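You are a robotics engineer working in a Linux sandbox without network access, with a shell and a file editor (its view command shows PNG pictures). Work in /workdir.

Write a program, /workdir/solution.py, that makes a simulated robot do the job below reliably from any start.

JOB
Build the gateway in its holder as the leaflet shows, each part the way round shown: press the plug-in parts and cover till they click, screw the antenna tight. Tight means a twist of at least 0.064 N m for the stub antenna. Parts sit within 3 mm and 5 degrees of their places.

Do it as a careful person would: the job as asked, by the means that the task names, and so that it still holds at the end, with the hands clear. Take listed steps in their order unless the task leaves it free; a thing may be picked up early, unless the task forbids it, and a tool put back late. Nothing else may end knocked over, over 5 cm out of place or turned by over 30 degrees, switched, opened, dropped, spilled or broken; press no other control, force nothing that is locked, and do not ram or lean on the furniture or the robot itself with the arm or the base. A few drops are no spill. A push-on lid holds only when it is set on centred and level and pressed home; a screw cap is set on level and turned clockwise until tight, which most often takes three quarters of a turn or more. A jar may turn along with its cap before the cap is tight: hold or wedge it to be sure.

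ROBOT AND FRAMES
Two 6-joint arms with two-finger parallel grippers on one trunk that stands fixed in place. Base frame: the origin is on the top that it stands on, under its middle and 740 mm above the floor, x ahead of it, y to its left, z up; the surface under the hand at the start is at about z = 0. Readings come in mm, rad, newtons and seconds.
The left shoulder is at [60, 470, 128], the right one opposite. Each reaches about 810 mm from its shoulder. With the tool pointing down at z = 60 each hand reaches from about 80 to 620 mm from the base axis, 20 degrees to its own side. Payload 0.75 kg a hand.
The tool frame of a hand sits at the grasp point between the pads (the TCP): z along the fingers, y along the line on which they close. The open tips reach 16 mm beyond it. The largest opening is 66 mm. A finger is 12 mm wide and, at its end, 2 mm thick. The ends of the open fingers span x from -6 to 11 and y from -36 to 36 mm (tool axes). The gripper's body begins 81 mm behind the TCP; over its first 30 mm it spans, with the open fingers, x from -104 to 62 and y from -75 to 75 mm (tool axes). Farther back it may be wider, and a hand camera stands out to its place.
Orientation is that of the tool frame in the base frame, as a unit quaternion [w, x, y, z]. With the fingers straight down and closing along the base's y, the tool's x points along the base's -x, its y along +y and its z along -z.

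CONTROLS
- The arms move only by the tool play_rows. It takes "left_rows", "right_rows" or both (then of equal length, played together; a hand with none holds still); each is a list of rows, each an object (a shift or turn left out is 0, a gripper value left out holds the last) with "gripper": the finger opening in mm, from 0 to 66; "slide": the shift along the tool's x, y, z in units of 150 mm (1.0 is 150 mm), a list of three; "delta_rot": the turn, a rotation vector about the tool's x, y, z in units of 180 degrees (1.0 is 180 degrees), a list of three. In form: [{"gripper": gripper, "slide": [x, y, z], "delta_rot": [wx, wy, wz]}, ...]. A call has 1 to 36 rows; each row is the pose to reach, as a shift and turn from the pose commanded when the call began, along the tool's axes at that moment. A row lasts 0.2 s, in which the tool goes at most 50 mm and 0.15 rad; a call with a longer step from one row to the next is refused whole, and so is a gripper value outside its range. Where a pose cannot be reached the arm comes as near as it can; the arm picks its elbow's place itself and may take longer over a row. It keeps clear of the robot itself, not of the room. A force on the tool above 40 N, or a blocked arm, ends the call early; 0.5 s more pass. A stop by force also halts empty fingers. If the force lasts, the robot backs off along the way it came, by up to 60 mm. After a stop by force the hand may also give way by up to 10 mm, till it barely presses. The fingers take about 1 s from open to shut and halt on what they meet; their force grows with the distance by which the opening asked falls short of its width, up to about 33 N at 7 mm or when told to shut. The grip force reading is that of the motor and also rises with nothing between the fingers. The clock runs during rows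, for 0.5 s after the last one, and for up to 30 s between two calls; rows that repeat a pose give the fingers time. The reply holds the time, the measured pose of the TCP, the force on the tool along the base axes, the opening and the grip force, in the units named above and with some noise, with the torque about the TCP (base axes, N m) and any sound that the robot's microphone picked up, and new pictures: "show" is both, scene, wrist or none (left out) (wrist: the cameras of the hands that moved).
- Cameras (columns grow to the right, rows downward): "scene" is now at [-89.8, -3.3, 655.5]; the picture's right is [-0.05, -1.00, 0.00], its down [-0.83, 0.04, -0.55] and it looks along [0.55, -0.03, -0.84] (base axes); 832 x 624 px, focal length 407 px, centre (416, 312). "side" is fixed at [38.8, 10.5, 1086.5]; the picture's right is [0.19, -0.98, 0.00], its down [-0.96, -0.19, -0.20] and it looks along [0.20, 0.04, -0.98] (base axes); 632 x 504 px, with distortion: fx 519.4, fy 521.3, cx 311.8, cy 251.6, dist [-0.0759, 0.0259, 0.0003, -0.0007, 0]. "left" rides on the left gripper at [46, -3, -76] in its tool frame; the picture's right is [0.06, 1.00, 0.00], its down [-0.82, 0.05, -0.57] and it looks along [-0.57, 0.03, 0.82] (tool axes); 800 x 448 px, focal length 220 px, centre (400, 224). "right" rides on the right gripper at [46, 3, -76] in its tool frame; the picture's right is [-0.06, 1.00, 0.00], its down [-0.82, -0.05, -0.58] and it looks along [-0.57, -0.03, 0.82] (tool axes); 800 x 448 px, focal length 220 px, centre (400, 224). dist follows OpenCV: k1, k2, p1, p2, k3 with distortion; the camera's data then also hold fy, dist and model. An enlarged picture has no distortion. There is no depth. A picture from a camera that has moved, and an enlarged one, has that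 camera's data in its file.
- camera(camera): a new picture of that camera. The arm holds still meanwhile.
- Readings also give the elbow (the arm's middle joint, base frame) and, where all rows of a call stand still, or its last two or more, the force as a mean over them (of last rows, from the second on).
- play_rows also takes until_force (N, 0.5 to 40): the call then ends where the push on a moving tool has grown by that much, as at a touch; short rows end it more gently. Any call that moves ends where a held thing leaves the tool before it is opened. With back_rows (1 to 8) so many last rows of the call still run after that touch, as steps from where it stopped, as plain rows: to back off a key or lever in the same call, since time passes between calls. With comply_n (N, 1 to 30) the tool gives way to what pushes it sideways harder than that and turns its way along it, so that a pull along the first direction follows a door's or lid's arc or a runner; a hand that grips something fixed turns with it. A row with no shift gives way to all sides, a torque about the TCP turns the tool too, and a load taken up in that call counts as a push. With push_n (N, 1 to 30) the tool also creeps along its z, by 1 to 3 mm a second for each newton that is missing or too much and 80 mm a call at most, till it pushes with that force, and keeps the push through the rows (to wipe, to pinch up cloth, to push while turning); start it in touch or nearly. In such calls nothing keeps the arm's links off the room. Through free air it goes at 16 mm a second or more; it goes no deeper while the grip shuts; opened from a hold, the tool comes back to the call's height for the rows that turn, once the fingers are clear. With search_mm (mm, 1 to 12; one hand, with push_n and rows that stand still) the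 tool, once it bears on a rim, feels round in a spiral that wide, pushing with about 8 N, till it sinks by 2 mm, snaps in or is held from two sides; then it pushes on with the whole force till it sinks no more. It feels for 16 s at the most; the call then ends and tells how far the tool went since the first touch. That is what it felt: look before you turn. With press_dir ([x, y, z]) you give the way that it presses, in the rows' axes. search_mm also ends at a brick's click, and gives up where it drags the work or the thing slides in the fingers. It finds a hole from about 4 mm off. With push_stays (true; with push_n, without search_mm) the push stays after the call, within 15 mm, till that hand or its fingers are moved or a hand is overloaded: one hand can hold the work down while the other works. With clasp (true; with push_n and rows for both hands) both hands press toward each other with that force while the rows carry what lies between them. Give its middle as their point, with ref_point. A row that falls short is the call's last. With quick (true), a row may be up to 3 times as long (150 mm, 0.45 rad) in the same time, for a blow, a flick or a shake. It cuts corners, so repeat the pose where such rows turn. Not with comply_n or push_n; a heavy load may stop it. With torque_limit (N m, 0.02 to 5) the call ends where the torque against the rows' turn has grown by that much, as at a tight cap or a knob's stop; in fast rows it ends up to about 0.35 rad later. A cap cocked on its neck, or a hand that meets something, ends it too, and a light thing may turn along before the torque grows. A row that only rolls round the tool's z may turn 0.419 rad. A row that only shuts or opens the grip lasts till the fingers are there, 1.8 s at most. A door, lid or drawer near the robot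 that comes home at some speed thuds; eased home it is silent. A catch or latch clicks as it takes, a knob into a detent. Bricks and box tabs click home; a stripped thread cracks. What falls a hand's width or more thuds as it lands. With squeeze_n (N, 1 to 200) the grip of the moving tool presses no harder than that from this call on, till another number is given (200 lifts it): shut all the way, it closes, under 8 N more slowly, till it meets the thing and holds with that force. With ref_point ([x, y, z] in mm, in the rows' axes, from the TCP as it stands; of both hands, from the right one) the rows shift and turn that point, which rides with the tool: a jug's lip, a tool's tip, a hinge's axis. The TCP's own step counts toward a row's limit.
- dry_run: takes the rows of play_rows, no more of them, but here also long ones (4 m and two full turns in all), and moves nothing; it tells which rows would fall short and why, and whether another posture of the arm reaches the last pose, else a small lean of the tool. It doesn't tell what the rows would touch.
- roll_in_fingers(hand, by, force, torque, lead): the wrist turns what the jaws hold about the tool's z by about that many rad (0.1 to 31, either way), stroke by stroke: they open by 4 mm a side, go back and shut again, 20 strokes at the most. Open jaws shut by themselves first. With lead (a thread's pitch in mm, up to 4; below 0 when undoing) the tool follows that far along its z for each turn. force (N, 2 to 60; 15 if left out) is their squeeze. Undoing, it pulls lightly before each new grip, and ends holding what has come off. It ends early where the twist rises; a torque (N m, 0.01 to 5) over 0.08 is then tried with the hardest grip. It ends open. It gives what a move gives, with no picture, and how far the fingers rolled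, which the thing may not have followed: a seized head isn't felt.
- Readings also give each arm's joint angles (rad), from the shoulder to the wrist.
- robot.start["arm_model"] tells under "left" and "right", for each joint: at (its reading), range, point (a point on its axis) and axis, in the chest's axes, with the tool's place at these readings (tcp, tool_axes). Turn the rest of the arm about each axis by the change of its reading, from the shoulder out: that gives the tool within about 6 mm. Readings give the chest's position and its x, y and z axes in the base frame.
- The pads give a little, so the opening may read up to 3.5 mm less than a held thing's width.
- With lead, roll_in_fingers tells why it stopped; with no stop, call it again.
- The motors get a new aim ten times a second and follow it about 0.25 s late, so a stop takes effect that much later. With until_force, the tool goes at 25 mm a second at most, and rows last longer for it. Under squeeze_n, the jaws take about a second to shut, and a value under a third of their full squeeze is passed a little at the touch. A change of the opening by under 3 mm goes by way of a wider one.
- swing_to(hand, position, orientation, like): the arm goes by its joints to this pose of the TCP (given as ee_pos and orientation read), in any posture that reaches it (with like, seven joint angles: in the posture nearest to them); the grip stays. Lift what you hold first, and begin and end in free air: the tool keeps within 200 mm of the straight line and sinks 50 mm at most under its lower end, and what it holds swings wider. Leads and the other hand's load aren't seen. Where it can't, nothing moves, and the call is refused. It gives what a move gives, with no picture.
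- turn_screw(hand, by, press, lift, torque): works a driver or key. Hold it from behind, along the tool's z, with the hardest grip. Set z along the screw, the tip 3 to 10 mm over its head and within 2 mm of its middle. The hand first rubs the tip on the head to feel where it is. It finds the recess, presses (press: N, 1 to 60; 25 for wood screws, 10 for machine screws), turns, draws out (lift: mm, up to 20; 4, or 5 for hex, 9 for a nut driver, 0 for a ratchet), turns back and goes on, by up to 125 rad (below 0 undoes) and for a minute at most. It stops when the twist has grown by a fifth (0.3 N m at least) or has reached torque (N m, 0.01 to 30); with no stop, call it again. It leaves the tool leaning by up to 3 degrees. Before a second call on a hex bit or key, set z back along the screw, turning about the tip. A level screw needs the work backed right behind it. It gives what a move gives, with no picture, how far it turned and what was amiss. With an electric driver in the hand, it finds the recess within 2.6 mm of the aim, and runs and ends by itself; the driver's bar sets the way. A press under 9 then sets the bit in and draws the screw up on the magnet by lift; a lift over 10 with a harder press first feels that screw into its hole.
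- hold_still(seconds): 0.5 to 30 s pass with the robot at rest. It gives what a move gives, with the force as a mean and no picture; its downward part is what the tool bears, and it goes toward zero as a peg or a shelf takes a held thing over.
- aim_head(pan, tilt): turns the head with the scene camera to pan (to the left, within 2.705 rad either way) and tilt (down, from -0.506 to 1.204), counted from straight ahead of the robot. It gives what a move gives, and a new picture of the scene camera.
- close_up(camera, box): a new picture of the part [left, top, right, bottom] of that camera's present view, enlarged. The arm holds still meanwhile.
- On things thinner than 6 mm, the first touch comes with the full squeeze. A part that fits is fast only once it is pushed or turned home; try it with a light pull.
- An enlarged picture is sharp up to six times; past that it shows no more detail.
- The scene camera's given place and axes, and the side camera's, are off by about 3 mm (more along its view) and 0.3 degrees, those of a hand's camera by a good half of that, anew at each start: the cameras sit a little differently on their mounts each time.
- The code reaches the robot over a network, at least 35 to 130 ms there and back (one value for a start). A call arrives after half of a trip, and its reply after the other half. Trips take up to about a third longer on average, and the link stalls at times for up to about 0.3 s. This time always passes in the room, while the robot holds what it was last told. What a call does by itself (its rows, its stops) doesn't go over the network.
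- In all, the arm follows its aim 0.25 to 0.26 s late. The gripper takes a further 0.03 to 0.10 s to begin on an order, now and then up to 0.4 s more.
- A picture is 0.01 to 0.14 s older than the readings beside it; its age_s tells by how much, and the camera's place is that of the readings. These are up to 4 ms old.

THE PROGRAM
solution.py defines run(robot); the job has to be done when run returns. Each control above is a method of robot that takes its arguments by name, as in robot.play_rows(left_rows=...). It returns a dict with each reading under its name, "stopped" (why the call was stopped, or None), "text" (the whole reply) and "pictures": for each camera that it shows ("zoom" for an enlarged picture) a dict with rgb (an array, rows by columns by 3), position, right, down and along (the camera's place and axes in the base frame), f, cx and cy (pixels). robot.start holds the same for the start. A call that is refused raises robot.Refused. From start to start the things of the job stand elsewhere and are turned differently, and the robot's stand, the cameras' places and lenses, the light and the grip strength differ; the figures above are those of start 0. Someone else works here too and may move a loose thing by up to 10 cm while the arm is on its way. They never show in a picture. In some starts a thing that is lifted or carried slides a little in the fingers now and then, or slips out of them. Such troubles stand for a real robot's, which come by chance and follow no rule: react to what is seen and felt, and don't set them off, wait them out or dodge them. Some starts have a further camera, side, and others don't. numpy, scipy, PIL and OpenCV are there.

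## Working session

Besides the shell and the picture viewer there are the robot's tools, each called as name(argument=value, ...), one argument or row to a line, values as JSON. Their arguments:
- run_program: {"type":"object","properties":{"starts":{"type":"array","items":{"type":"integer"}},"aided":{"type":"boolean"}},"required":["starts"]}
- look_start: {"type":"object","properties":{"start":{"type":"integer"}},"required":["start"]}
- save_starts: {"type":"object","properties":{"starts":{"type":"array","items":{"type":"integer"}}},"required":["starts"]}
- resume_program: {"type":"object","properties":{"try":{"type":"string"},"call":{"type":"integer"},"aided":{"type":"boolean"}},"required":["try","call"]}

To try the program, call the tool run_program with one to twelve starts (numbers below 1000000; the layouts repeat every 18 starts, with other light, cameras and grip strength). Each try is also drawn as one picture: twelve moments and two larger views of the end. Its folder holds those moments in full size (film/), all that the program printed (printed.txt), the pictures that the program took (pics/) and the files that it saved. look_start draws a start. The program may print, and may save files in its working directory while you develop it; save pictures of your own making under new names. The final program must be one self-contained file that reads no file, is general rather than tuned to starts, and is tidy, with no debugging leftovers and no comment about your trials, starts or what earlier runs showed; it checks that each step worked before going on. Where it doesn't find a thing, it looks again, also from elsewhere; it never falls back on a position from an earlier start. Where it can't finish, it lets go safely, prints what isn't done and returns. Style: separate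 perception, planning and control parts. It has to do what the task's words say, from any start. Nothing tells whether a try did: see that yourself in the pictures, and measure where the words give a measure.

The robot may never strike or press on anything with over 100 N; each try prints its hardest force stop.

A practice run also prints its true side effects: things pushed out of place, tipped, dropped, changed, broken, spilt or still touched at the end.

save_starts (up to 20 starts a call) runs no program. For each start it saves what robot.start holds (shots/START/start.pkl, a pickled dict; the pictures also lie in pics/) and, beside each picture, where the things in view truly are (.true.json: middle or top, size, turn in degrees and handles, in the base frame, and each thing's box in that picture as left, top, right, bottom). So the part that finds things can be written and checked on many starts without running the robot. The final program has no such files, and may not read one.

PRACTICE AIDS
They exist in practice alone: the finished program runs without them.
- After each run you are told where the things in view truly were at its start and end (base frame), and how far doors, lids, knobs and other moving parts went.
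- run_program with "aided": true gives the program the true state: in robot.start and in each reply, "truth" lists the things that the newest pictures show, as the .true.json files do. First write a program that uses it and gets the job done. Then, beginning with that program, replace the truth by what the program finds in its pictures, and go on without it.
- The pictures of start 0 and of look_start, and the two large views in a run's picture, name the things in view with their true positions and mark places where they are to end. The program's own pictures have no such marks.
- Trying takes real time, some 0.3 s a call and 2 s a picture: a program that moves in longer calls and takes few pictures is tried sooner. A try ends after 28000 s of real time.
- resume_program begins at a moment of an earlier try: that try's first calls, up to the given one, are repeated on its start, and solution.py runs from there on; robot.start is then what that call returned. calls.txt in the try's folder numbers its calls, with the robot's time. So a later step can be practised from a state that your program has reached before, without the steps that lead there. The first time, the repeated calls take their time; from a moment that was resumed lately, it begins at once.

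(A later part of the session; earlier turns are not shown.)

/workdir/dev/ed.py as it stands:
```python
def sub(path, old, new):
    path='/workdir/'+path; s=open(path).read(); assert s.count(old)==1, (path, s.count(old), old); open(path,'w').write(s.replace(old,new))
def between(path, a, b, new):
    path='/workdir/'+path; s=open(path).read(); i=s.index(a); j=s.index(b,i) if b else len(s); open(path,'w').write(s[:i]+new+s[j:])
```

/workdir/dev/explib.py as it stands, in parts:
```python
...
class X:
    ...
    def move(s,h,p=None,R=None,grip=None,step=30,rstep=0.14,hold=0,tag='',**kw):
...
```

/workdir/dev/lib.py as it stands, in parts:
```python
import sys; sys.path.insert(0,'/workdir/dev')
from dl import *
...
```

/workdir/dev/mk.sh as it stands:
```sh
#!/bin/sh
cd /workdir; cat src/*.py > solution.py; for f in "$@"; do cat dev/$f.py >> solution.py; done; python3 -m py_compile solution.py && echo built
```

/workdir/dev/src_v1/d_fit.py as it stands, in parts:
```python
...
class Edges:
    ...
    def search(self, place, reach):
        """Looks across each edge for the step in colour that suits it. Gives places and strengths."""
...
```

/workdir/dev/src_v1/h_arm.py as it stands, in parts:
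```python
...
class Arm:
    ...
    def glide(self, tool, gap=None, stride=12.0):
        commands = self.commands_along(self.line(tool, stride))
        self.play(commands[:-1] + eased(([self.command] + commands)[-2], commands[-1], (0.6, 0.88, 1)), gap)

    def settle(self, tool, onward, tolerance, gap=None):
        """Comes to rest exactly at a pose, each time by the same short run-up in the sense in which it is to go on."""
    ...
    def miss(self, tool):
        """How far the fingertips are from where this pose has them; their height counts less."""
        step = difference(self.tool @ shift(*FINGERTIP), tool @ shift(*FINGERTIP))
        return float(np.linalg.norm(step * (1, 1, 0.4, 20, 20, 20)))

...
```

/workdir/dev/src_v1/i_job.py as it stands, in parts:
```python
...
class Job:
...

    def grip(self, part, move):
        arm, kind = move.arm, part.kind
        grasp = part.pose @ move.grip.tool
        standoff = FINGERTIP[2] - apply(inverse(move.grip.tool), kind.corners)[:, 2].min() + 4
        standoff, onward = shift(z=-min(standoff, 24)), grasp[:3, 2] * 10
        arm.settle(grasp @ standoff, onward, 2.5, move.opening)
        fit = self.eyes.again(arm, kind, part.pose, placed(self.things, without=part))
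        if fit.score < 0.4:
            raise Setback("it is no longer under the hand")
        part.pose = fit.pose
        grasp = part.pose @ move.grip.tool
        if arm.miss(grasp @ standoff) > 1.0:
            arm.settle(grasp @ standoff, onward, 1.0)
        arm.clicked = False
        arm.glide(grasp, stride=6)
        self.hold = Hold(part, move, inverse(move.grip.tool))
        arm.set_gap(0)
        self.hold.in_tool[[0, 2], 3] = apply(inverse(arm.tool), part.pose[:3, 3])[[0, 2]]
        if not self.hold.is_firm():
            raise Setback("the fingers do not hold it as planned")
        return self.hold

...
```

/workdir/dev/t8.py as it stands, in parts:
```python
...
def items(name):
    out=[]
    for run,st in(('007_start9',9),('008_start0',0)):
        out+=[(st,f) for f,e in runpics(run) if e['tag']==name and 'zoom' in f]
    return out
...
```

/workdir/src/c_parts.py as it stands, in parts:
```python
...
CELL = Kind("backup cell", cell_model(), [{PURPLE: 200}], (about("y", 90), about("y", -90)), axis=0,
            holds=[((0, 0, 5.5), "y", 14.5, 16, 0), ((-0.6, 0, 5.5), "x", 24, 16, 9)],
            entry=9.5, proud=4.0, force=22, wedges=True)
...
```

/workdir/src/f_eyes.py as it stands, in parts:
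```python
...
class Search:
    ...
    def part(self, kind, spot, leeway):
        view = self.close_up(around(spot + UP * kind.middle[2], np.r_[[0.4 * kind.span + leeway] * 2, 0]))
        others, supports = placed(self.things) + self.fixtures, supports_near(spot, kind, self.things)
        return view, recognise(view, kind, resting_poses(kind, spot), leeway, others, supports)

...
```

resume_program(
  try="052_start3010",
  call=341,
  aided=true,
)

```text
start 3010: the program ran to its end; ended at 1041 s after 914 calls; force stops 0; side effects: none; picture: runs/053_start3010/film.png
truly, at the start (base frame, mm): main board middle [61.0, 110.0, 16.0], turned -172.0 degrees; radio module middle [346.0, -386.0, 7.0], turned -26.0 degrees; input module middle [63.0, -316.0, 11.0], turned -167.0 degrees; relay middle [69.0, -107.0, 14.0], turned 54.0 degrees; relay middle [360.0, 116.0, 8.0], turned -94.0 degrees; backup cell middle [363.0, 9.0, 7.0], turned -84.0 degrees; gateway cover middle [301.0, 302.0, 19.0], turned -132.0 degrees; signal terminal middle [73.0, 18.0, 13.0], turned 87.0 degrees; power terminal middle [149.0, -322.0, 8.0], turned 95.0 degrees; stub antenna middle [242.0, -260.0, 35.0], turned -86.0 degrees; gateway housing middle [229.0, 50.0, 16.0], turned -90.0 degrees; gateway leaflet middle [550.0, 60.0, 133.0], turned -79.0 degrees; kitting mat middle [162.0, -190.0, 8.0], turned -86.0 degrees
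truly, at the end (base frame, mm): main board middle [230.0, 50.0, 33.0], turned -90.0 degrees; radio module middle [227.0, 97.0, 27.0], turned -91.0 degrees; input module middle [227.0, 3.0, 27.0], turned -90.0 degrees; relay middle [259.0, 22.0, 28.0], turned 90.0 degrees; relay middle [259.0, 58.0, 28.0], turned 90.0 degrees; backup cell middle [259.0, 95.0, 28.0], turned -90.0 degrees; gateway cover middle [230.0, 50.0, 35.0], turned -90.0 degrees; signal terminal middle [199.0, 90.0, 33.0], turned -90.0 degrees; power terminal middle [199.0, 20.0, 33.0], turned 89.0 degrees; stub antenna middle [262.0, -11.0, 70.0], turned -138.0 degrees; kitting mat middle [162.0, -190.0, 8.0], turned -86.0 degrees
.0 -1.9 -0.5] gap 14.0 TRUE-est [0.2 0.3 0.1] yaw 90.0 tilt 2 foot 29.0
852.0  fixed o078 0.77 n207 [-0.0 -0.4 1.5][0.2 -0.0 0.0] doubt [0.21 0.28]
858.4  settle x4 [0.5 -0.3 0.3][0.1 -0.2 -0.2]
862.2   text: heard: snap
863.6  descend [0.2 -0.9 -1.5][-0.4 0.0 -0.4] aim -0.7 F [-0.6 -2.8 5.1] click
867.7  fixed o079 0.72 n218 [-0.4 0.7 -0.8][-0.6 -0.1 -0.0] doubt [0.28 0.31]
867.7  again o080 0.88 [0.5 -1.4 0.7][0.1 -0.2 -0.6] TRUE-est [-0.5 0.4 -0.1] yaw 89.0 tilt 0 foot 20.0
867.7 CHECK power terminal True TRUE-est [0.0 -1.0 0.5] yaw 89.0 tilt 0 foot 20.0
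867.7 STATE 1097
867.7 plan stub antenna [245 -263 3] right w12 open28 tilt0 seat cost 0.0 1.5s
875.7  lying o081 [-2.3 4.1 2.7] turn 4 lean 0.7 low 5.7
875.7 plan stub antenna [242 -258 6] right w12 open28 tilt0 seat cost 0.4 1.5s
881.1  settle x1 [-0.4 0.0 -0.1][0.1 -0.2 -0.3]
881.1  again o082 0.91 [0.5 -0.3 1.3][-0.0 0.3 -2.4] 
887.1  settle x4 [0.0 0.5 0.4][-0.0 -0.1 0.0]
891.0  gripped off by [-0.5 0.0 0.1] gap 11.2
899.3  held o083 0.80 [0.4 0.4 0.0][-0.8 0.3 0.1] gap 11.2 TRUE-est [-1.0 0.3 -0.7] yaw 42.0 tilt 1 foot 77.0
899.3  fixed o084 0.64 n115 [-0.3 -0.1 -0.2][-0.2 -0.1 0.2] doubt [1.05 0.88]
903.9  settle x1 [0.9 -0.3 -0.3][-0.3 0.3 -0.0]
903.9  held o085 0.80 [0.0 -0.0 0.2][0.0 0.2 0.1] gap 11.2 TRUE-est [-1.8 0.5 -0.5] yaw 43.0 tilt 2 foot 53.0
903.9  fixed o086 0.76 n190 [0.6 -0.0 0.1][0.2 0.1 -0.0] doubt [0.50 0.47]
910.3  settle x4 [0.6 -0.0 -0.6][-0.0 0.0 -0.1]
915.6  descend [0.6 -0.7 0.6][0.2 -0.1 -0.1] aim -2.0 F [2.4 4.6 10.2] -
916.5  bear 4 r0.0 [0.8 -0.4 2.5][0.4 -0.2 -0.1] F [2.1 5.3 12.4] -
923.5  settle x1 [-1.2 -1.3 0.9][0.1 -0.1 -0.4]
923.5  fixed o087 0.60 n192 [-0.8 1.4 0.5][-0.5 0.1 0.0] doubt [0.53 0.55]
923.5  again o088 0.83 [0.5 0.0 0.0][1.2 0.4 2.8] TRUE-est [-2.0 1.1 0.1] yaw 19.0 tilt 0 foot 43.0
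926.9  settle x1 [-0.4 0.2 -1.2][0.2 0.1 0.2]
937.5  twist 0.085 F [0.8 4.3 0.7] squeeze 0.0 gap 24.1
951.1  twist 0.107 F [2.3 2.6 1.4] squeeze 28.7 gap 11.1
971.4  twist 0.100 F [0.2 -0.9 0.7] squeeze 28.5 gap 11.1
990.5  twist 0.089 F [1.6 4.9 1.0] squeeze 27.9 gap 11.1
1009.6  twist 0.098 F [0.6 0.3 0.5] squeeze 28.0 gap 11.1
1029.0  twist 0.207 F [0.3 0.4 -0.4] squeeze 28.2 gap 11.1
1033.8  fixed o089 0.64 n162 [0.2 0.5 0.2][-0.0 -0.1 0.1] doubt [0.73 0.65]
1033.8  again o090 0.84 [0.5 -0.7 -1.2][1.3 0.1 -1.7] TRUE-est [-0.5 1.3 1.8] yaw -138.0 tilt 0 foot 41.0
1033.8 CHECK stub antenna True TRUE-est [0.0 0.0 0.5] yaw -138.0 tilt 0 foot 41.0
The gateway is built.
```

```bash
cd /workdir; grep -aE "Setback|STAGE" runs/053_start3010/printed.txt | cut -c1-140; sed -i 's/    kinds = \[BOARD, INPUT, RADIO, RELAY, CELL, COVER, SIGNAL, POWER, ANTENNA\]/    kinds = [RADIO, CELL, POWER, ANTENNA]/' dev/x13.py; cat >> dev/x13.py <<'EOF'
_run2 = run
def run(robot):
    _run2(robot); print('.\n' * 0 + '-' * 20)
EOF
sed -i '$d' dev/x13.py; sed -i '$d' dev/x13.py; sed -i '$d' dev/x13.py; tail -5 dev/x13.py | cut -c1-100; dev/mk.sh probe x13
```

```text
Setback with the input module: it was not found
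262.7 plan input module [9 -279 14] right w46 open62 tilt140 STAGE[311 -239 16] cost 32.9 1.2s
278.1 plan input module [9 -272 14] right w46 open62 tilt140 STAGE[311 -239 16] cost 33.0 1.2s
314.0 plan input module [311 -238 14] right w46 open62 tilt40 STAGE[245 -350 0] cost 17.0 1.3s
Setback with the input module: it is not where it was
329.1 plan input module [311 -234 16] right w46 open62 tilt40 STAGE[245 -350 0] cost 18.5 1.2s
350.0 plan input module [316 -230 20] right w46 open62 tilt40 STAGE[245 -350 0] cost 19.0 1.2s
727.3 plan power terminal [147 -311 11] right w11 open27 tilt100 STAGE[309 -94 8] cost 23.8 1.6s
741.7 plan power terminal [152 -334 11] right w11 open27 tilt50 STAGE[315 -315 0] cost 15.2 1.5s
748.5 plan power terminal [150 -308 10] right w11 open27 tilt120 STAGE[350 -268 8] cost 25.5 1.7s
779.6 plan power terminal [351 -267 10] right w11 open27 tilt40 STAGE[280 -420 0] cost 12.1 1.6s
786.6 plan power terminal [351 -266 11] right w11 open27 tilt40 STAGE[280 -420 0] cost 12.5 1.6s
@_wrap(Job, 'survey')
def _(old, s, *a):
    old(s, *a)
    s.robot.camera(camera='scene')
    _say('TRUTH', ' | '.join('%s %s tilt %s' % (t['name'][:9], _v(t['centre'], 0), t['tilt']) for t 
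built
```

run_program(
  starts=[3012,3018,3019],
  aided=true,
)

```text
start 3012: the program ran to its end; ended at 909 s after 676 calls; force stops 0; side effects: none; picture: runs/054_start3012/film.png
truly, at the start (base frame, mm): main board middle [178.0, 285.0, 16.0], turned 75.0 degrees; radio module middle [477.0, -143.0, 7.0], turned -97.0 degrees; input module middle [431.0, -377.0, 15.0], turned 146.0 degrees; relay middle [58.0, -340.0, 8.0], turned -16.0 degrees; relay middle [303.0, -166.0, 12.0], turned 79.0 degrees; backup cell middle [425.0, -165.0, 7.0], turned 155.0 degrees; gateway cover middle [336.0, 205.0, 19.0], turned -3.0 degrees; signal terminal middle [277.0, -216.0, 13.0], turned -122.0 degrees; power terminal middle [238.0, -156.0, 13.0], turned -68.0 degrees; stub antenna middle [426.0, -436.0, 35.0], turned -88.0 degrees; gateway housing middle [329.0, -50.0, 16.0], turned -90.0 degrees; gateway leaflet middle [646.0, -59.0, 133.0], turned -101.0 degrees; kitting mat middle [348.0, -364.0, 8.0], turned -88.0 degrees
truly, at the end (base frame, mm): main board middle [330.0, -50.0, 33.0], turned -91.0 degrees; radio module middle [327.0, -3.0, 27.0], turned -91.0 degrees; input module middle [326.0, -97.0, 27.0], turned -91.0 degrees; relay middle [359.0, -78.0, 28.0], turned 90.0 degrees; relay middle [359.0, -42.0, 28.0], turned 90.0 degrees; backup cell middle [360.0, -5.0, 28.0], turned -91.0 degrees; gateway cover middle [330.0, -50.0, 35.0], turned -90.0 degrees; signal terminal middle [299.0, -9.0, 33.0], turned -91.0 degrees; power terminal middle [299.0, -79.0, 33.0], turned -91.0 degrees; stub antenna middle [361.0, -111.0, 70.0], turned -167.0 degrees; kitting mat middle [348.0, -364.0, 8.0], turned -88.0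 degrees
(right hand): the held thing left the tool; the commanded pose is now the measured one
719.2 SURVEY stub an [79 -205 8] lean92
719.2 TRUTH stub ante [80 -208 6] tilt 90
719.2 STATE 556
719.2 plan stub antenna [54 -191 9] right w12 open28 tilt50 seat cost 18.1 1.1s
726.5  fixed o095 0.73 n314 [-0.0 0.0 -0.1][0.1 -0.0 -0.1] doubt [0.22 0.16]
732.5  lying o096 [5.5 -3.9 -2.7] turn 1 lean 91.2 low -1.4
732.5 plan stub antenna [59 -194 6] right w12 open28 tilt50 seat cost 18.3 1.1s
737.1  settle x1 [0.1 0.1 -0.4][0.3 -0.1 -0.1]
737.1  again o097 0.69 [0.8 -0.8 0.1][-0.7 -0.2 -0.0] 
739.7  settle x1 [-0.1 -0.5 0.7][-0.0 -0.0 0.2]
743.6  gripped off by [-0.2 0.0 0.7] gap 11.1
751.4  held o098 0.90 [-2.2 0.6 3.7][0.5 1.1 -1.5] gap 11.1 TRUE-est [-2.3 5.9 1.1] yaw 14.0 tilt 2 foot 74.0
751.4  fixed o099 0.75 n166 [2.2 -5.6 0.7][-0.4 -1.4 -0.9] doubt [0.71 0.44]
757.8  settle x2 [-0.2 -0.1 0.0][0.1 0.2 -0.2]
757.8  held o100 0.86 [-0.4 -0.1 0.3][1.1 -0.4 -0.8] gap 11.1 TRUE-est [-0.8 -0.2 2.5] yaw 14.0 tilt 0 foot 56.0
757.8  fixed o101 0.77 n207 [-0.1 0.2 -0.7][0.4 0.2 -0.3] doubt [0.41 0.25]
767.0  settle x6 [-0.2 0.5 -1.1][-0.3 0.1 -0.0]
771.0  descend [0.1 2.2 4.4][0.4 0.2 0.1] aim 0.4 F [0.3 0.1 6.5] -
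775.0  centre x4 [0.1 -0.1 1.0][-0.2 0.1 -0.1] F [7.1 5.6 -2.2] -
779.1 STATE 591
779.1 plan stub antenna [363 -108 41] right w12 open28 tilt0 seat cost 0.0 0.3s
783.1  fixed o102 0.65 n118 [0.1 -0.2 -0.9][-1.4 0.3 -0.0] doubt [1.08 1.04]
783.1  lying o103 [0.2 -1.5 0.8] turn 2 lean 1.2 low 42.1
783.1 plan stub antenna [364 -109 42] right w12 open28 tilt0 seat cost 0.0 0.3s
787.0  settle x1 [-1.1 0.2 -0.4][0.2 0.2 0.1]
787.0  fixed o104 0.64 n176 [0.1 0.4 0.7][-0.3 0.0 0.0] doubt [0.62 0.64]
787.0  again o105 0.90 [0.3 -0.1 1.1][-0.0 -0.1 1.3] TRUE-est [-0.7 1.5 -0.3] yaw 14.0 tilt 0 foot 43.0
794.6  settle x4 [0.4 0.4 0.4][0.1 -0.1 -0.0]
805.1  twist 0.090 F [-1.3 -1.1 -0.7] squeeze 0.1 gap 24.1
819.0  twist 0.100 F [-1.2 -3.6 -0.5] squeeze 31.8 gap 11.1
838.7  twist 0.094 F [0.3 1.7 0.0] squeeze 32.1 gap 11.1
858.0  twist 0.115 F [0.3 0.7 -0.8] squeeze 31.9 gap 11.1
877.2  twist 0.113 F [0.5 0.1 -0.3] squeeze 32.2 gap 11.1
896.7  twist 0.208 F [-3.3 -4.5 1.3] squeeze 31.7 gap 11.1
901.6  fixed o106 0.65 n247 [-0.5 0.2 -0.3][0.1 -0.3 0.0] doubt [0.39 0.43]
901.6  again o107 0.87 [-0.2 -0.8 -1.1][0.9 0.1 2.3] TRUE-est [-0.9 1.2 1.6] yaw -167.0 tilt 0 foot 41.0
901.6 CHECK stub antenna True TRUE-est [-1.0 0.0 0.5] yaw -167.0 tilt 0 foot 41.0
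The gateway is built.

start 3018: the program ran to its end; ended at 818 s after 672 calls; force stops 0; side effects: none; picture: runs/054_start3018/film.png
truly, at the start (base frame, mm): main board middle [74.0, 167.0, 16.0], turned 135.0 degrees; radio module middle [214.0, -111.0, 13.0], turned 107.0 degrees; input module middle [43.0, -287.0, 7.0], turned 56.0 degrees; relay middle [313.0, -384.0, 8.0], turned -90.0 degrees; relay middle [420.0, 22.0, 8.0], turned -100.0 degrees; backup cell middle [434.0, 140.0, 7.0], turned -40.0 degrees; gateway cover middle [359.0, 322.0, 19.0], turned 98.0 degrees; signal terminal middle [330.0, -199.0, 19.0], turned 171.0 degrees; power terminal middle [458.0, -97.0, 13.0], turned -118.0 degrees; stub antenna middle [365.0, -295.0, 35.0], turned -90.0 degrees; kitting mat middle [290.0, -220.0, 8.0], turned -90.0 degrees; gateway housing middle [279.0, 50.0, 16.0], turned -90.0 degrees; gateway leaflet middle [606.0, 161.0, 133.0], turned -81.0 degrees
truly, at the end (base frame, mm): main board middle [280.0, 50.0, 33.0], turned -91.0 degrees; radio module middle [277.0, 97.0, 27.0], turned -91.0 degrees; input module middle [276.0, 3.0, 27.0], turned -91.0 degrees; relay middle [309.0, 58.0, 28.0], turned 90.0 degrees; relay middle [309.0, 22.0, 28.0], turned 90.0 degrees; backup cell middle [310.0, 95.0, 28.0], turned -91.0 degrees; gateway cover middle [280.0, 50.0, 35.0], turned -90.0 degrees; signal terminal middle [249.0, 91.0, 33.0], turned -91.0 degrees; power terminal middle [249.0, 21.0, 33.0], turned -90.0 degrees; stub antenna middle [311.0, -11.0, 70.0], turned -159.0 degrees; kitting mat middle [290.0, -220.0, 8.0], turned -90.0 degrees
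-3.6][-0.4 0.4 0.0]
608.8  again o090 0.85 [0.1 -0.2 -0.2][-1.8 -0.6 0.1] 
612.3  settle x2 [-0.4 0.5 -0.3][0.0 -0.1 -0.2]
615.8  gripped off by [-0.8 0.0 0.6] gap 11.0
625.2  held o091 0.87 [0.7 -0.0 -0.3][0.2 2.6 0.0] gap 11.0 TRUE-est [0.8 -0.7 -0.1] yaw -93.0 tilt 86 foot 28.0
636.2  descend [-0.0 2.9 -0.3][0.3 -0.0 0.0] aim -4.2 F [-0.6 -3.0 15.4] -
640.5 STATE 562
640.5 plan stub antenna [41 -242 6] right w12 open28 tilt50 seat cost 18.2 1.5s
644.7  lying o092 [2.9 -2.6 0.8] turn 2 lean 92.1 low -0.3
644.7 plan stub antenna [44 -245 8] right w12 open28 tilt50 seat cost 18.4 1.5s
650.3  settle x2 [1.2 1.2 0.3][0.2 -0.2 -0.4]
650.3  again o093 0.67 [1.7 0.2 0.0][-0.6 -0.1 0.2] 
654.8  gripped off by [-0.5 0.0 1.6] gap 11.3
663.4  held o094 0.89 [-3.5 0.2 4.7][0.3 1.4 -0.6] gap 11.3 TRUE-est [-3.4 0.9 0.3] yaw 23.0 tilt 1 foot 71.0
663.4  fixed o095 0.83 n162 [2.6 -1.1 2.1][0.1 -0.5 -0.2] doubt [0.69 0.43]
668.6  settle x1 [-1.0 -0.4 1.1][-0.2 0.1 0.1]
668.6  held o096 0.87 [-0.5 0.0 0.5][0.5 -0.4 -0.5] gap 11.3 TRUE-est [0.2 -0.7 2.7] yaw 22.0 tilt 0 foot 57.0
668.6  fixed o097 0.83 n192 [-0.4 -0.4 0.7][0.2 0.0 -0.0] doubt [0.50 0.33]
672.6  settle x2 [0.1 0.6 0.3][-0.0 -0.2 -0.1]
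679.3  descend [-0.8 0.3 -2.9][-0.0 0.1 0.0] aim -2.0 F [-5.0 -4.1 0.5] -
683.6 STATE 588
683.6 plan stub antenna [311 -13 40] right w12 open28 tilt0 seat cost 0.0 0.4s
687.5  fixed o098 0.72 n156 [-1.9 1.2 -4.2][-1.2 0.5 -0.0] doubt [0.69 0.57]
687.5  lying o099 [1.2 -2.0 1.9] turn 3 lean 1.3 low 41.3
687.5 plan stub antenna [312 -14 41] right w12 open28 tilt0 seat cost 0.2 0.4s
692.5  settle x1 [0.6 -0.3 -0.6][0.1 0.4 -0.2]
692.5  fixed o100 0.75 n185 [0.5 -0.2 0.2][0.0 -0.0 0.0] doubt [0.56 0.48]
692.5  again o101 0.91 [0.6 1.0 3.3][-0.3 -0.3 -2.7] TRUE-est [-1.9 -0.4 -1.7] yaw 21.0 tilt 0 foot 43.0
699.3  settle x3 [0.2 -0.2 0.0][-0.2 0.2 0.0]
710.3  twist 0.073 F [0.8 2.2 -0.3] squeeze 0.1 gap 24.4
724.1  twist 0.092 F [-0.5 0.0 0.7] squeeze 20.8 gap 11.0
744.4  twist 0.084 F [-2.6 -4.1 0.0] squeeze 20.9 gap 11.0
764.2  twist 0.097 F [-1.0 -1.6 -0.6] squeeze 21.1 gap 11.0
785.0  twist 0.101 F [-1.4 -4.9 0.6] squeeze 20.5 gap 11.0
805.0  twist 0.210 F [-0.1 -1.4 -0.1] squeeze 20.6 gap 11.0
810.1  fixed o102 0.70 n156 [-0.7 1.9 0.2][-0.4 -0.1 0.1] doubt [0.70 0.61]
810.1  again o103 0.88 [-0.1 -0.7 -0.4][1.2 0.4 -2.5] TRUE-est [-1.1 1.2 1.0] yaw -159.0 tilt 0 foot 41.0
810.1 CHECK stub antenna True TRUE-est [-1.0 -0.0 0.5] yaw -159.0 tilt 0 foot 41.0
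The gateway is built.

start 3019: the program ran to its end; ended at 825 s after 692 calls; force stops 0; side effects: none; picture: runs/054_start3019/film.png
truly, at the start (base frame, mm): main board middle [237.0, 281.0, 16.0], turned 123.0 degrees; radio module middle [215.0, -274.0, 13.0], turned 51.0 degrees; input module middle [225.0, -501.0, 7.0], turned -124.0 degrees; relay middle [163.0, -211.0, 7.0], turned 106.0 degrees; relay middle [445.0, 45.0, 8.0], turned 154.0 degrees; backup cell middle [230.0, -368.0, 13.0], turned -96.0 degrees; gateway cover middle [408.0, 154.0, 19.0], turned -85.0 degrees; signal terminal middle [309.0, -316.0, 19.0], turned -14.0 degrees; power terminal middle [453.0, -124.0, 13.0], turned 174.0 degrees; stub antenna middle [335.0, -379.0, 35.0], turned -97.0 degrees; gateway housing middle [329.0, -50.0, 16.0], turned -90.0 degrees; kitting mat middle [271.0, -295.0, 8.0], turned -97.0 degrees; gateway leaflet middle [671.0, 19.0, 133.0], turned -84.0 degrees
truly, at the end (base frame, mm): main board middle [330.0, -50.0, 33.0], turned -90.0 degrees; radio module middle [327.0, -2.0, 27.0], turned -91.0 degrees; input module middle [326.0, -96.0, 27.0], turned -90.0 degrees; relay middle [359.0, -42.0, 28.0], turned 90.0 degrees; relay middle [359.0, -78.0, 28.0], turned 90.0 degrees; backup cell middle [360.0, -5.0, 27.0], turned -90.0 degrees; gateway cover middle [330.0, -50.0, 35.0], turned -90.0 degrees; signal terminal middle [300.0, -9.0, 33.0], turned 89.0 degrees; power terminal middle [299.0, -79.0, 33.0], turned -91.0 degrees; stub antenna middle [362.0, -111.0, 70.0], turned 129.0 degrees; kitting mat middle [271.0, -294.0, 8.0], turned -97.0 degrees
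3.9 -1.3] turn 174 lean 0.6 low 1.2
626.2 plan stub antenna [336 -384 1] right w12 open28 tilt0 seat cost 0.5 1.3s
630.4  settle x1 [1.6 -0.2 0.8][-0.0 -0.2 -0.2]
630.4  again o090 0.93 [0.5 0.4 3.2][-0.5 0.5 1.3] 
634.0  settle x2 [0.6 -0.5 1.1][-0.0 -0.0 0.1]
637.9  gripped off by [1.6 0.0 0.5] gap 11.3
643.7 DROPPED stub antenna [374 -318 61]
Setback with the stub antenna: the part left the tool
649.9 SURVEY stub an [377 -320 32]
649.9 TRUTH stub ante [370 -312 35] tilt 0
649.9 STATE 579
649.9 plan stub antenna [377 -320 3] right w12 open28 tilt0 seat cost 0.0 1.4s
657.3  fixed o091 0.71 n313 [0.2 0.7 0.5][-0.8 -0.2 -0.1] doubt [0.24 0.16]
662.8  lying o092 [-5.2 2.0 -1.1] turn 175 lean 1.0 low 1.6
662.8 plan stub antenna [372 -318 2] right w12 open28 tilt0 seat cost 0.4 1.4s
667.7  settle x1 [-0.6 -0.2 -0.9][0.1 0.0 -0.1]
667.7  again o093 0.89 [0.4 0.2 1.9][-0.2 0.1 0.8] 
670.4  settle x1 [0.2 -0.0 1.4][0.0 -0.1 -0.1]
674.1  gripped off by [0.3 0.0 -1.0] gap 11.0
679.4  held o094 0.78 [-0.1 0.6 -0.3][-1.2 0.6 0.2] gap 11.0 TRUE-est [-0.6 3.2 1.7] yaw -56.0 tilt 1 foot 81.0
679.4  fixed o095 0.65 n188 [0.1 -1.5 -0.5][-0.1 -0.3 0.3] doubt [0.58 0.65]
684.2  settle x1 [0.0 1.1 -0.8][-0.1 0.1 0.2]
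684.2  held o096 0.83 [-0.1 -0.1 0.7][0.1 0.5 0.3] gap 11.0 TRUE-est [0.0 1.3 1.5] yaw -56.0 tilt 2 foot 54.0
684.2  fixed o097 0.68 n215 [-0.2 0.6 -0.3][-0.0 0.3 0.2] doubt [0.44 0.44]
691.9  settle x5 [0.2 -0.1 0.1][0.2 0.0 0.1]
698.4  descend [-0.1 -1.5 -1.0][-0.1 -0.0 -0.1] aim -2.0 F [0.2 0.1 3.1] -
699.4  bear 4 r0.0 [0.1 -1.6 0.9][-0.1 -0.0 -0.1] F [2.4 2.4 11.9] -
706.2  settle x1 [-0.7 -1.2 -1.3][0.1 0.3 0.0]
706.2  fixed o098 0.63 n189 [-0.1 1.1 0.2][-0.4 0.2 0.1] doubt [0.57 0.60]
706.2  again o099 0.88 [0.7 1.1 1.5][2.1 0.2 -1.2] TRUE-est [-0.5 2.4 0.3] yaw -70.0 tilt 0 foot 43.0
711.2  settle x2 [0.7 0.3 0.5][-0.0 -0.0 0.3]
721.8  twist 0.083 F [2.7 2.1 0.1] squeeze 0.2 gap 24.2
735.3  twist 0.092 F [-2.6 -4.7 -0.3] squeeze 22.7 gap 11.3
754.9  twist 0.094 F [-1.1 -1.9 0.3] squeeze 21.8 gap 11.3
773.9  twist 0.084 F [-1.4 -0.7 0.3] squeeze 22.0 gap 11.3
793.4  twist 0.089 F [-1.5 -3.5 -0.6] squeeze 22.2 gap 11.3
812.5  twist 0.195 F [-2.7 -2.8 0.2] squeeze 22.0 gap 11.0
817.4  fixed o100 0.64 n232 [0.3 -1.4 -0.2][0.9 0.1 -0.3] doubt [0.34 0.45]
817.4  again o101 0.85 [-0.1 -1.0 -1.0][0.4 -0.1 1.6] TRUE-est [0.1 1.2 1.5] yaw 129.0 tilt 0 foot 41.0
817.4 CHECK stub antenna True TRUE-est [-0.0 -0.0 0.5] yaw 129.0 tilt 0 foot 41.0
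The gateway is built.
```

```bash
cd /workdir; for r in 054_start3012 054_start3018 054_start3019; do echo == $r; grep -aE "WILL DROP|DROPPED|Setback|thud|LOST|None|left the tool|MISSING" runs/$r/printed.txt | cut -c1-170 | head -22; done; grep -a -B3 -A6 "held thing left" runs/054_start3012/printed.txt | cut -c1-200 | tail -14
```

```text
== 054_start3012
  0.0 WILL DROP {'power terminal': 0.51, 'backup cell': 0.85, 'stub antenna': 0.99, 'radio module': 0.76}
150.2 DROPPED radio module [324 1 80]
Setback with the radio module: the part left the tool
306.7 DROPPED backup cell [360 -0 86]
Setback with the backup cell: the part left the tool
Setback with the backup cell: the fingers do not hold it as planned
Setback with the backup cell: it does not click
552.0 DROPPED power terminal [268 -119 76]
Setback with the power terminal: the part left the tool
634.1 DROPPED stub antenna [368 -109 77]
Setback with the stub antenna: the part left the tool
708.6   text: stopped in row 7 (right hand): the held thing left the tool; the commanded pose is now the measured one
Setback with the stub antenna: the right arm was stopped: stopped in row 7 (right hand): the held thing left the tool; the commanded pose is now the measured one
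== 054_start3018
  0.0 WILL DROP {'radio module': 0.85, 'stub antenna': 0.88, 'power terminal': 0.92, 'backup cell': 0.09}
155.0 DROPPED radio module [270 84 81]
Setback with the radio module: the part left the tool
315.7 DROPPED backup cell [425 136 41]
Setback with the backup cell: the part left the tool
490.0 DROPPED power terminal [243 17 54]
Setback with the power terminal: the part left the tool
580.4 DROPPED stub antenna [331 -31 76]
Setback with the stub antenna: the part left the tool
== 054_start3019
  0.0 WILL DROP {'backup cell': 0.34, 'power terminal': 0.11, 'radio module': 0.87, 'stub antenna': 0.32}
163.6 DROPPED radio module [329 -25 55]
Setback with the radio module: the part left the tool
359.1 DROPPED backup cell [320 -274 76]
Setback with the backup cell: the part left the tool
553.9 DROPPED power terminal [444 -140 59]
Setback with the power terminal: the part left the tool
643.7 DROPPED stub antenna [374 -318 61]
Setback with the stub antenna: the part left the tool
700.8  again o094 0.69 [1.0 -0.8 -0.2][-0.4 -0.4 0.0] 
704.6  settle x2 [-0.9 -0.1 0.0][-0.2 0.2 -0.1]
708.6  gripped off by [0.3 0.0 0.5] gap 11.1
708.6   text: stopped in row 7 (right hand): the held thing left the tool; the commanded pose is now the measured one
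Setback with the stub antenna: the right arm was stopped: stopped in row 7 (right hand): the held thing left the tool; the commanded pose is now the measured one
719.2 SURVEY stub an [79 -205 8] lean92
719.2 TRUTH stub ante [80 -208 6] tilt 90
719.2 STATE 556
719.2 plan stub antenna [54 -191 9] right w12 open28 tilt50 seat cost 18.1 1.1s
726.5  fixed o095 0.73 n314 [-0.0 0.0 -0.1][0.1 -0.0 -0.1] doubt [0.22 0.16]
732.5  lying o096 [5.5 -3.9 -2.7] turn 1 lean 91.2 low -1.4
```

```bash
cd /workdir; python3 - <<'EOF'
import glob,re
for f in sorted(glob.glob('runs/0[45]*/printed.txt')):
    if f<'runs/046': continue
    L=[l.rstrip() for l in open(f,errors='ignore')]
    cur=None
    def flush(c):
        if c and c.get('seat') and 'off' in c: print(f.split('/')[1][4:], c['plan'], 'off',c['off'],'| T-e',c.get('true',''),'| desc',c.get('desc',''),'| last',c.get('last',''),'|',c.get('end',''))
    for l in L:
        if 'STATE' in l: flush(cur); cur=None
        if 'plan backup cell' in l:
            m=re.search(r'\] (\w)\w+ (w\d+) open\d+ (tilt\d+) (\w+)',l)
            if m: cur={'plan':' '.join(m.groups()[:3]),'seat':m.group(4)=='seat'}
        if cur is None: continue
        if 'gripped off' in l: cur['off']=re.search(r'\[.*\]',l).group(0)
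        if ' held ' in l and 'TRUE' in l: cur['true']=re.search(r'TRUE-est (\[.*\]) yaw \S+ tilt (\d+)',l).expand(r'\1 t\2')
        if ' descend' in l and 'desc' not in cur: cur['desc']=re.search(r'\[[^\]]*\]',l).group(0)
        if ' bear ' in l: cur['last']=re.search(r'bear (\d+) r\S+ (\[[^\]]*\])',l).expand(r'\1N\2')
        if 'Setback' in l: cur['end']=l.split(': ')[1][:22]
        if 'NOT ALLOWED' in l: cur['true']=l[-50:]
        if 'CHECK backup' in l: cur['end']='ok' if 'True' in l else 'CHECK FALSE'
    flush(cur)
EOF
```

```text
start1014 r w14 tilt0 off [-1.4 0.0 0.6] | T-e [-1.3 -0.3 1.1] t2 | desc [-0.2 0.2 -0.3] | last 14N[-0.3 -0.3 -2.9] | ok
start1016 l w14 tilt0 off [0.6 0.0 -0.5] | T-e [0.5 -0.4 0.6] t11 | desc [-0.1 -0.1 0.9] | last 14N[-0.0 1.2 -1.9] | ok
start1023 r w24 tilt20 off [0.5 0.0 0.3] | T-e [-0.3 -1.2 3.4] t5 | desc [-0.1 0.1 -0.8] | last 10N[-0.1 -0.7 -3.3] | ok
start1017 l w14 tilt20 off [1.4 0.0 0.2] | T-e [1.0 -1.1 0.3] t5 | desc [0.4 0.5 0.1] | last 10N[0.2 0.6 -0.8] | ok
start1018 l w14 tilt0 off [0.5 0.0 -0.5] | T-e [-0.4 -0.4 0.9] t13 | desc [0.4 1.1 -0.1] | last 10N[-0.5 0.2 -1.8] | ok
start1020 l w14 tilt10 off [-0.8 0.0 -0.8] | T-e [-1.9 -0.8 2.0] t5 | desc [0.5 0.2 -0.4] | last 10N[-0.4 1.9 -1.4] | ok
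start1021 r w14 tilt0 off [0.1 0.0 -0.2] | T-e [1.1 -1.8 -0.5] t5 | desc [-0.2 0.0 0.8] | last 10N[-0.3 -0.6 -0.7] | ok
start1022 r w14 tilt0 off [0.9 0.0 -0.1] | T-e [-1.3 -0.9 0.3] t1 | desc [0.3 0.2 0.4] | last 10N[-0.3 -0.3 -1.1] | ok
start1024 r w14 tilt20 off [1.8 0.0 0.3] | T-e [1.0 -1.4 0.2] t4 | desc [-1.0 -0.2 0.1] | last 10N[-0.2 -0.5 -1.5] | ok
start1025 r w14 tilt0 off [0.1 0.0 0.0] | T-e [1.0 -0.2 0.1] t5 | desc [-0.1 -0.0 0.5] | last 10N[-0.2 -0.4 0.0] | ok
start2023 l w14 tilt0 off [-1.0 0.0 0.3] | T-e [1.2 -2.3 0.4] t4 | desc [-0.2 -1.1 0.2] | last 22N[-0.5 0.0 0.8] | it does not click
start2023 l w14 tilt0 off [-0.3 0.0 -0.3] | T-e  | desc [-0.6 0.3 -1.0] | last 14N[-0.8 -0.0 1.5] | ok
start2027 l w14 tilt10 off [-1.7 0.0 -1.9] | T-e [0.1 -1.2 -0.6] t1 | desc [-0.4 -1.0 0.4] | last 22N[-0.0 -0.6 3.5] | it does not click
start2027 l w14 tilt0 off [1.1 0.0 -0.8] | T-e  | desc [-0.6 -1.4 1.2] | last 14N[-0.1 0.7 -0.1] | ok
start3006 l w14 tilt0 off [0.8 0.0 -0.6] | T-e [-0.2 -0.4 0.6] t2 | desc [0.6 -0.1 0.7] | last 14N[-0.2 0.8 -1.3] | ok
start3007 r w14 tilt30 off [0.4 0.0 -0.2] | T-e [-1.0 -0.2 1.7] t1 | desc [0.1 0.4 1.0] | last 18N[-0.4 -0.9 -2.0] | ok
start3010 l w14 tilt10 off [1.1 0.0 1.1] | T-e [-0.7 -1.7 0.6] t3 | desc [0.8 -0.0 -0.2] | last 14N[-0.3 0.3 -1.0] | ok
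start3012 r w14 tilt0 off [0.7 0.0 -1.1] | T-e  | desc  | last  | the part left the tool
start3012 r w14 tilt10 off [-2.0 0.0 -1.1] | T-e  | desc [-0.1 -1.1 0.4] | last 22N[-0.1 -0.3 3.6] | it does not click
start3012 l w14 tilt0 off [0.0 0.0 -0.3] | T-e  | desc [-1.7 -0.7 -2.0] | last  | ok
start3018 l w14 tilt10 off [-4.4 0.0 -2.5] | T-e  | desc  | last  | the part left the tool
start3018 l w14 tilt0 off [-0.8 0.0 0.9] | T-e [0.5 -1.5 0.2] t14 | desc [-0.1 -0.0 -0.1] | last 10N[-0.3 1.1 -1.7] | ok
start3019 r w14 tilt0 off [0.5 0.0 -0.4] | T-e  | desc  | last  | the part left the tool
start3019 r w14 tilt0 off [-0.2 0.0 -0.1] | T-e [-0.7 -0.1 1.2] t20 | desc [0.1 0.4 -0.2] | last 10N[0.5 0.1 -1.2] | ok
```

```bash
cd /workdir; python3 - <<'EOF'
import glob,re,collections
D=collections.defaultdict(list)
for f in sorted(glob.glob('runs/0[45]*/printed.txt')):
    if f<'runs/046': continue
    name=None; n=0; mx=0
    for l in open(f,errors='ignore'):
        m=re.search(r' plan (\D+) \[',l)
        if m: name=m.group(1)
        if 'STATE' in l: n=0; mx=0
        m=re.search(r' bear (\d+) ',l)
        if m: n+=1; mx=max(mx,int(m.group(1)))
        if 'CHECK' in l: D[name].append('%d/%d%s'%(mx,n,'' if 'True' in l else '!'))
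for k,v in D.items(): print(k,' '.join(v))
EOF
grep -ah Setback runs/04[6-9]*/printed.txt runs/05*/printed.txt | grep -av "left the tool\|not found" | sort | uniq -c
```

```text
main board 0/0 0/0 0/0 0/0 0/0 0/0 0/0 0/0 0/0 0/0 0/0 0/0 0/0 0/0 4/1 0/0 0/0 0/0
input module 0/0 0/0 0/0 0/0 0/0 4/1 0/0 0/0 22/5 0/0 0/0 0/0 6/1 0/0 6/1 0/0 0/0 6/1
radio module 6/1 0/0 0/0 6/1 0/0 6/1 0/0 6/1 0/0 0/0 0/0 0/0 0/0 0/0 6/1 6/1 0/0 0/0
relay 0/0 0/0 6/1 0/0 6/1 0/0 0/0 0/0 0/0 0/0 6/1 0/0 0/0 6/1 6/1 0/0 6/1 0/0 6/1 0/0 0/0 0/0 6/1 0/0 6/1 0/0 0/0 6/1 0/0 0/0 0/0 0/0 0/0 0/0 0/0 0/0
backup cell 14/3 14/3 10/2 10/2 10/2 10/2 10/2 10/2 10/2 10/2 14/3 14/3 14/3 18/4 14/3 0/0 10/2 10/2
cover 4/1 0/0 6/1 6/1 6/1 6/1 10/2 0/0 6/1 6/1 6/1 0/0 6/1 6/1 0/0 6/1 6/1 0/0
signal terminal 0/0 0/0 0/0 0/0 0/0 0/0 0/0 0/0 0/0 0/0 0/0 0/0 0/0 0/0 0/0 0/0 0/0 0/0
power terminal 10/8 0/0 0/0 0/0 0/0 0/0 0/0 0/0 0/0 4/1 6/1 0/0 0/0 0/0 0/0 0/0 0/0 6/1
stub antenna 4/1 4/1 4/1 4/1 4/1 4/1 4/1 4/1 4/1 4/1 4/2 0/0 4/2 4/1 4/1 0/0 0/0 4/1
      5 Setback with the backup cell: it does not click
      2 Setback with the backup cell: it does not sit in the fingers as planned
      1 Setback with the backup cell: the fingers do not hold it as planned
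      1 Setback with the cover: it is not where it was
      2 Setback with the input module: it is not where it was
      2 Setback with the main board: it is not where it was
      2 Setback with the radio module: it is not where it was
      1 Setback with the relay: it is not where it was
      1 Setback with the stub antenna: it does not stand on its post
      1 Setback with the stub antenna: it is not where it was
```

```bash
cd /workdir; python3 - <<'EOF'
import sys; sys.path.insert(0,'/workdir/dev')
from ed import *
j='src/i_job.py'
sub(j,'''    def grip(self, part, move):
        arm, kind''','''    def grip(self, part, move):
        """Takes hold of a part. The cell is held with extra care, since the fingers must pass between its clips."""
        arm, kind''')
sub(j,'''        arm.glide(grasp, stride=6)
        self.hold =''','''        arm.glide(grasp, stride=6)
        if kind is CELL and move.opening > move.grip.width + 12 and arm.miss(grasp) > 1.0:
            arm.settle(grasp, onward, 0.9)
        self.hold =''')
EOF
dev/mk.sh probe
```

```text
built
```

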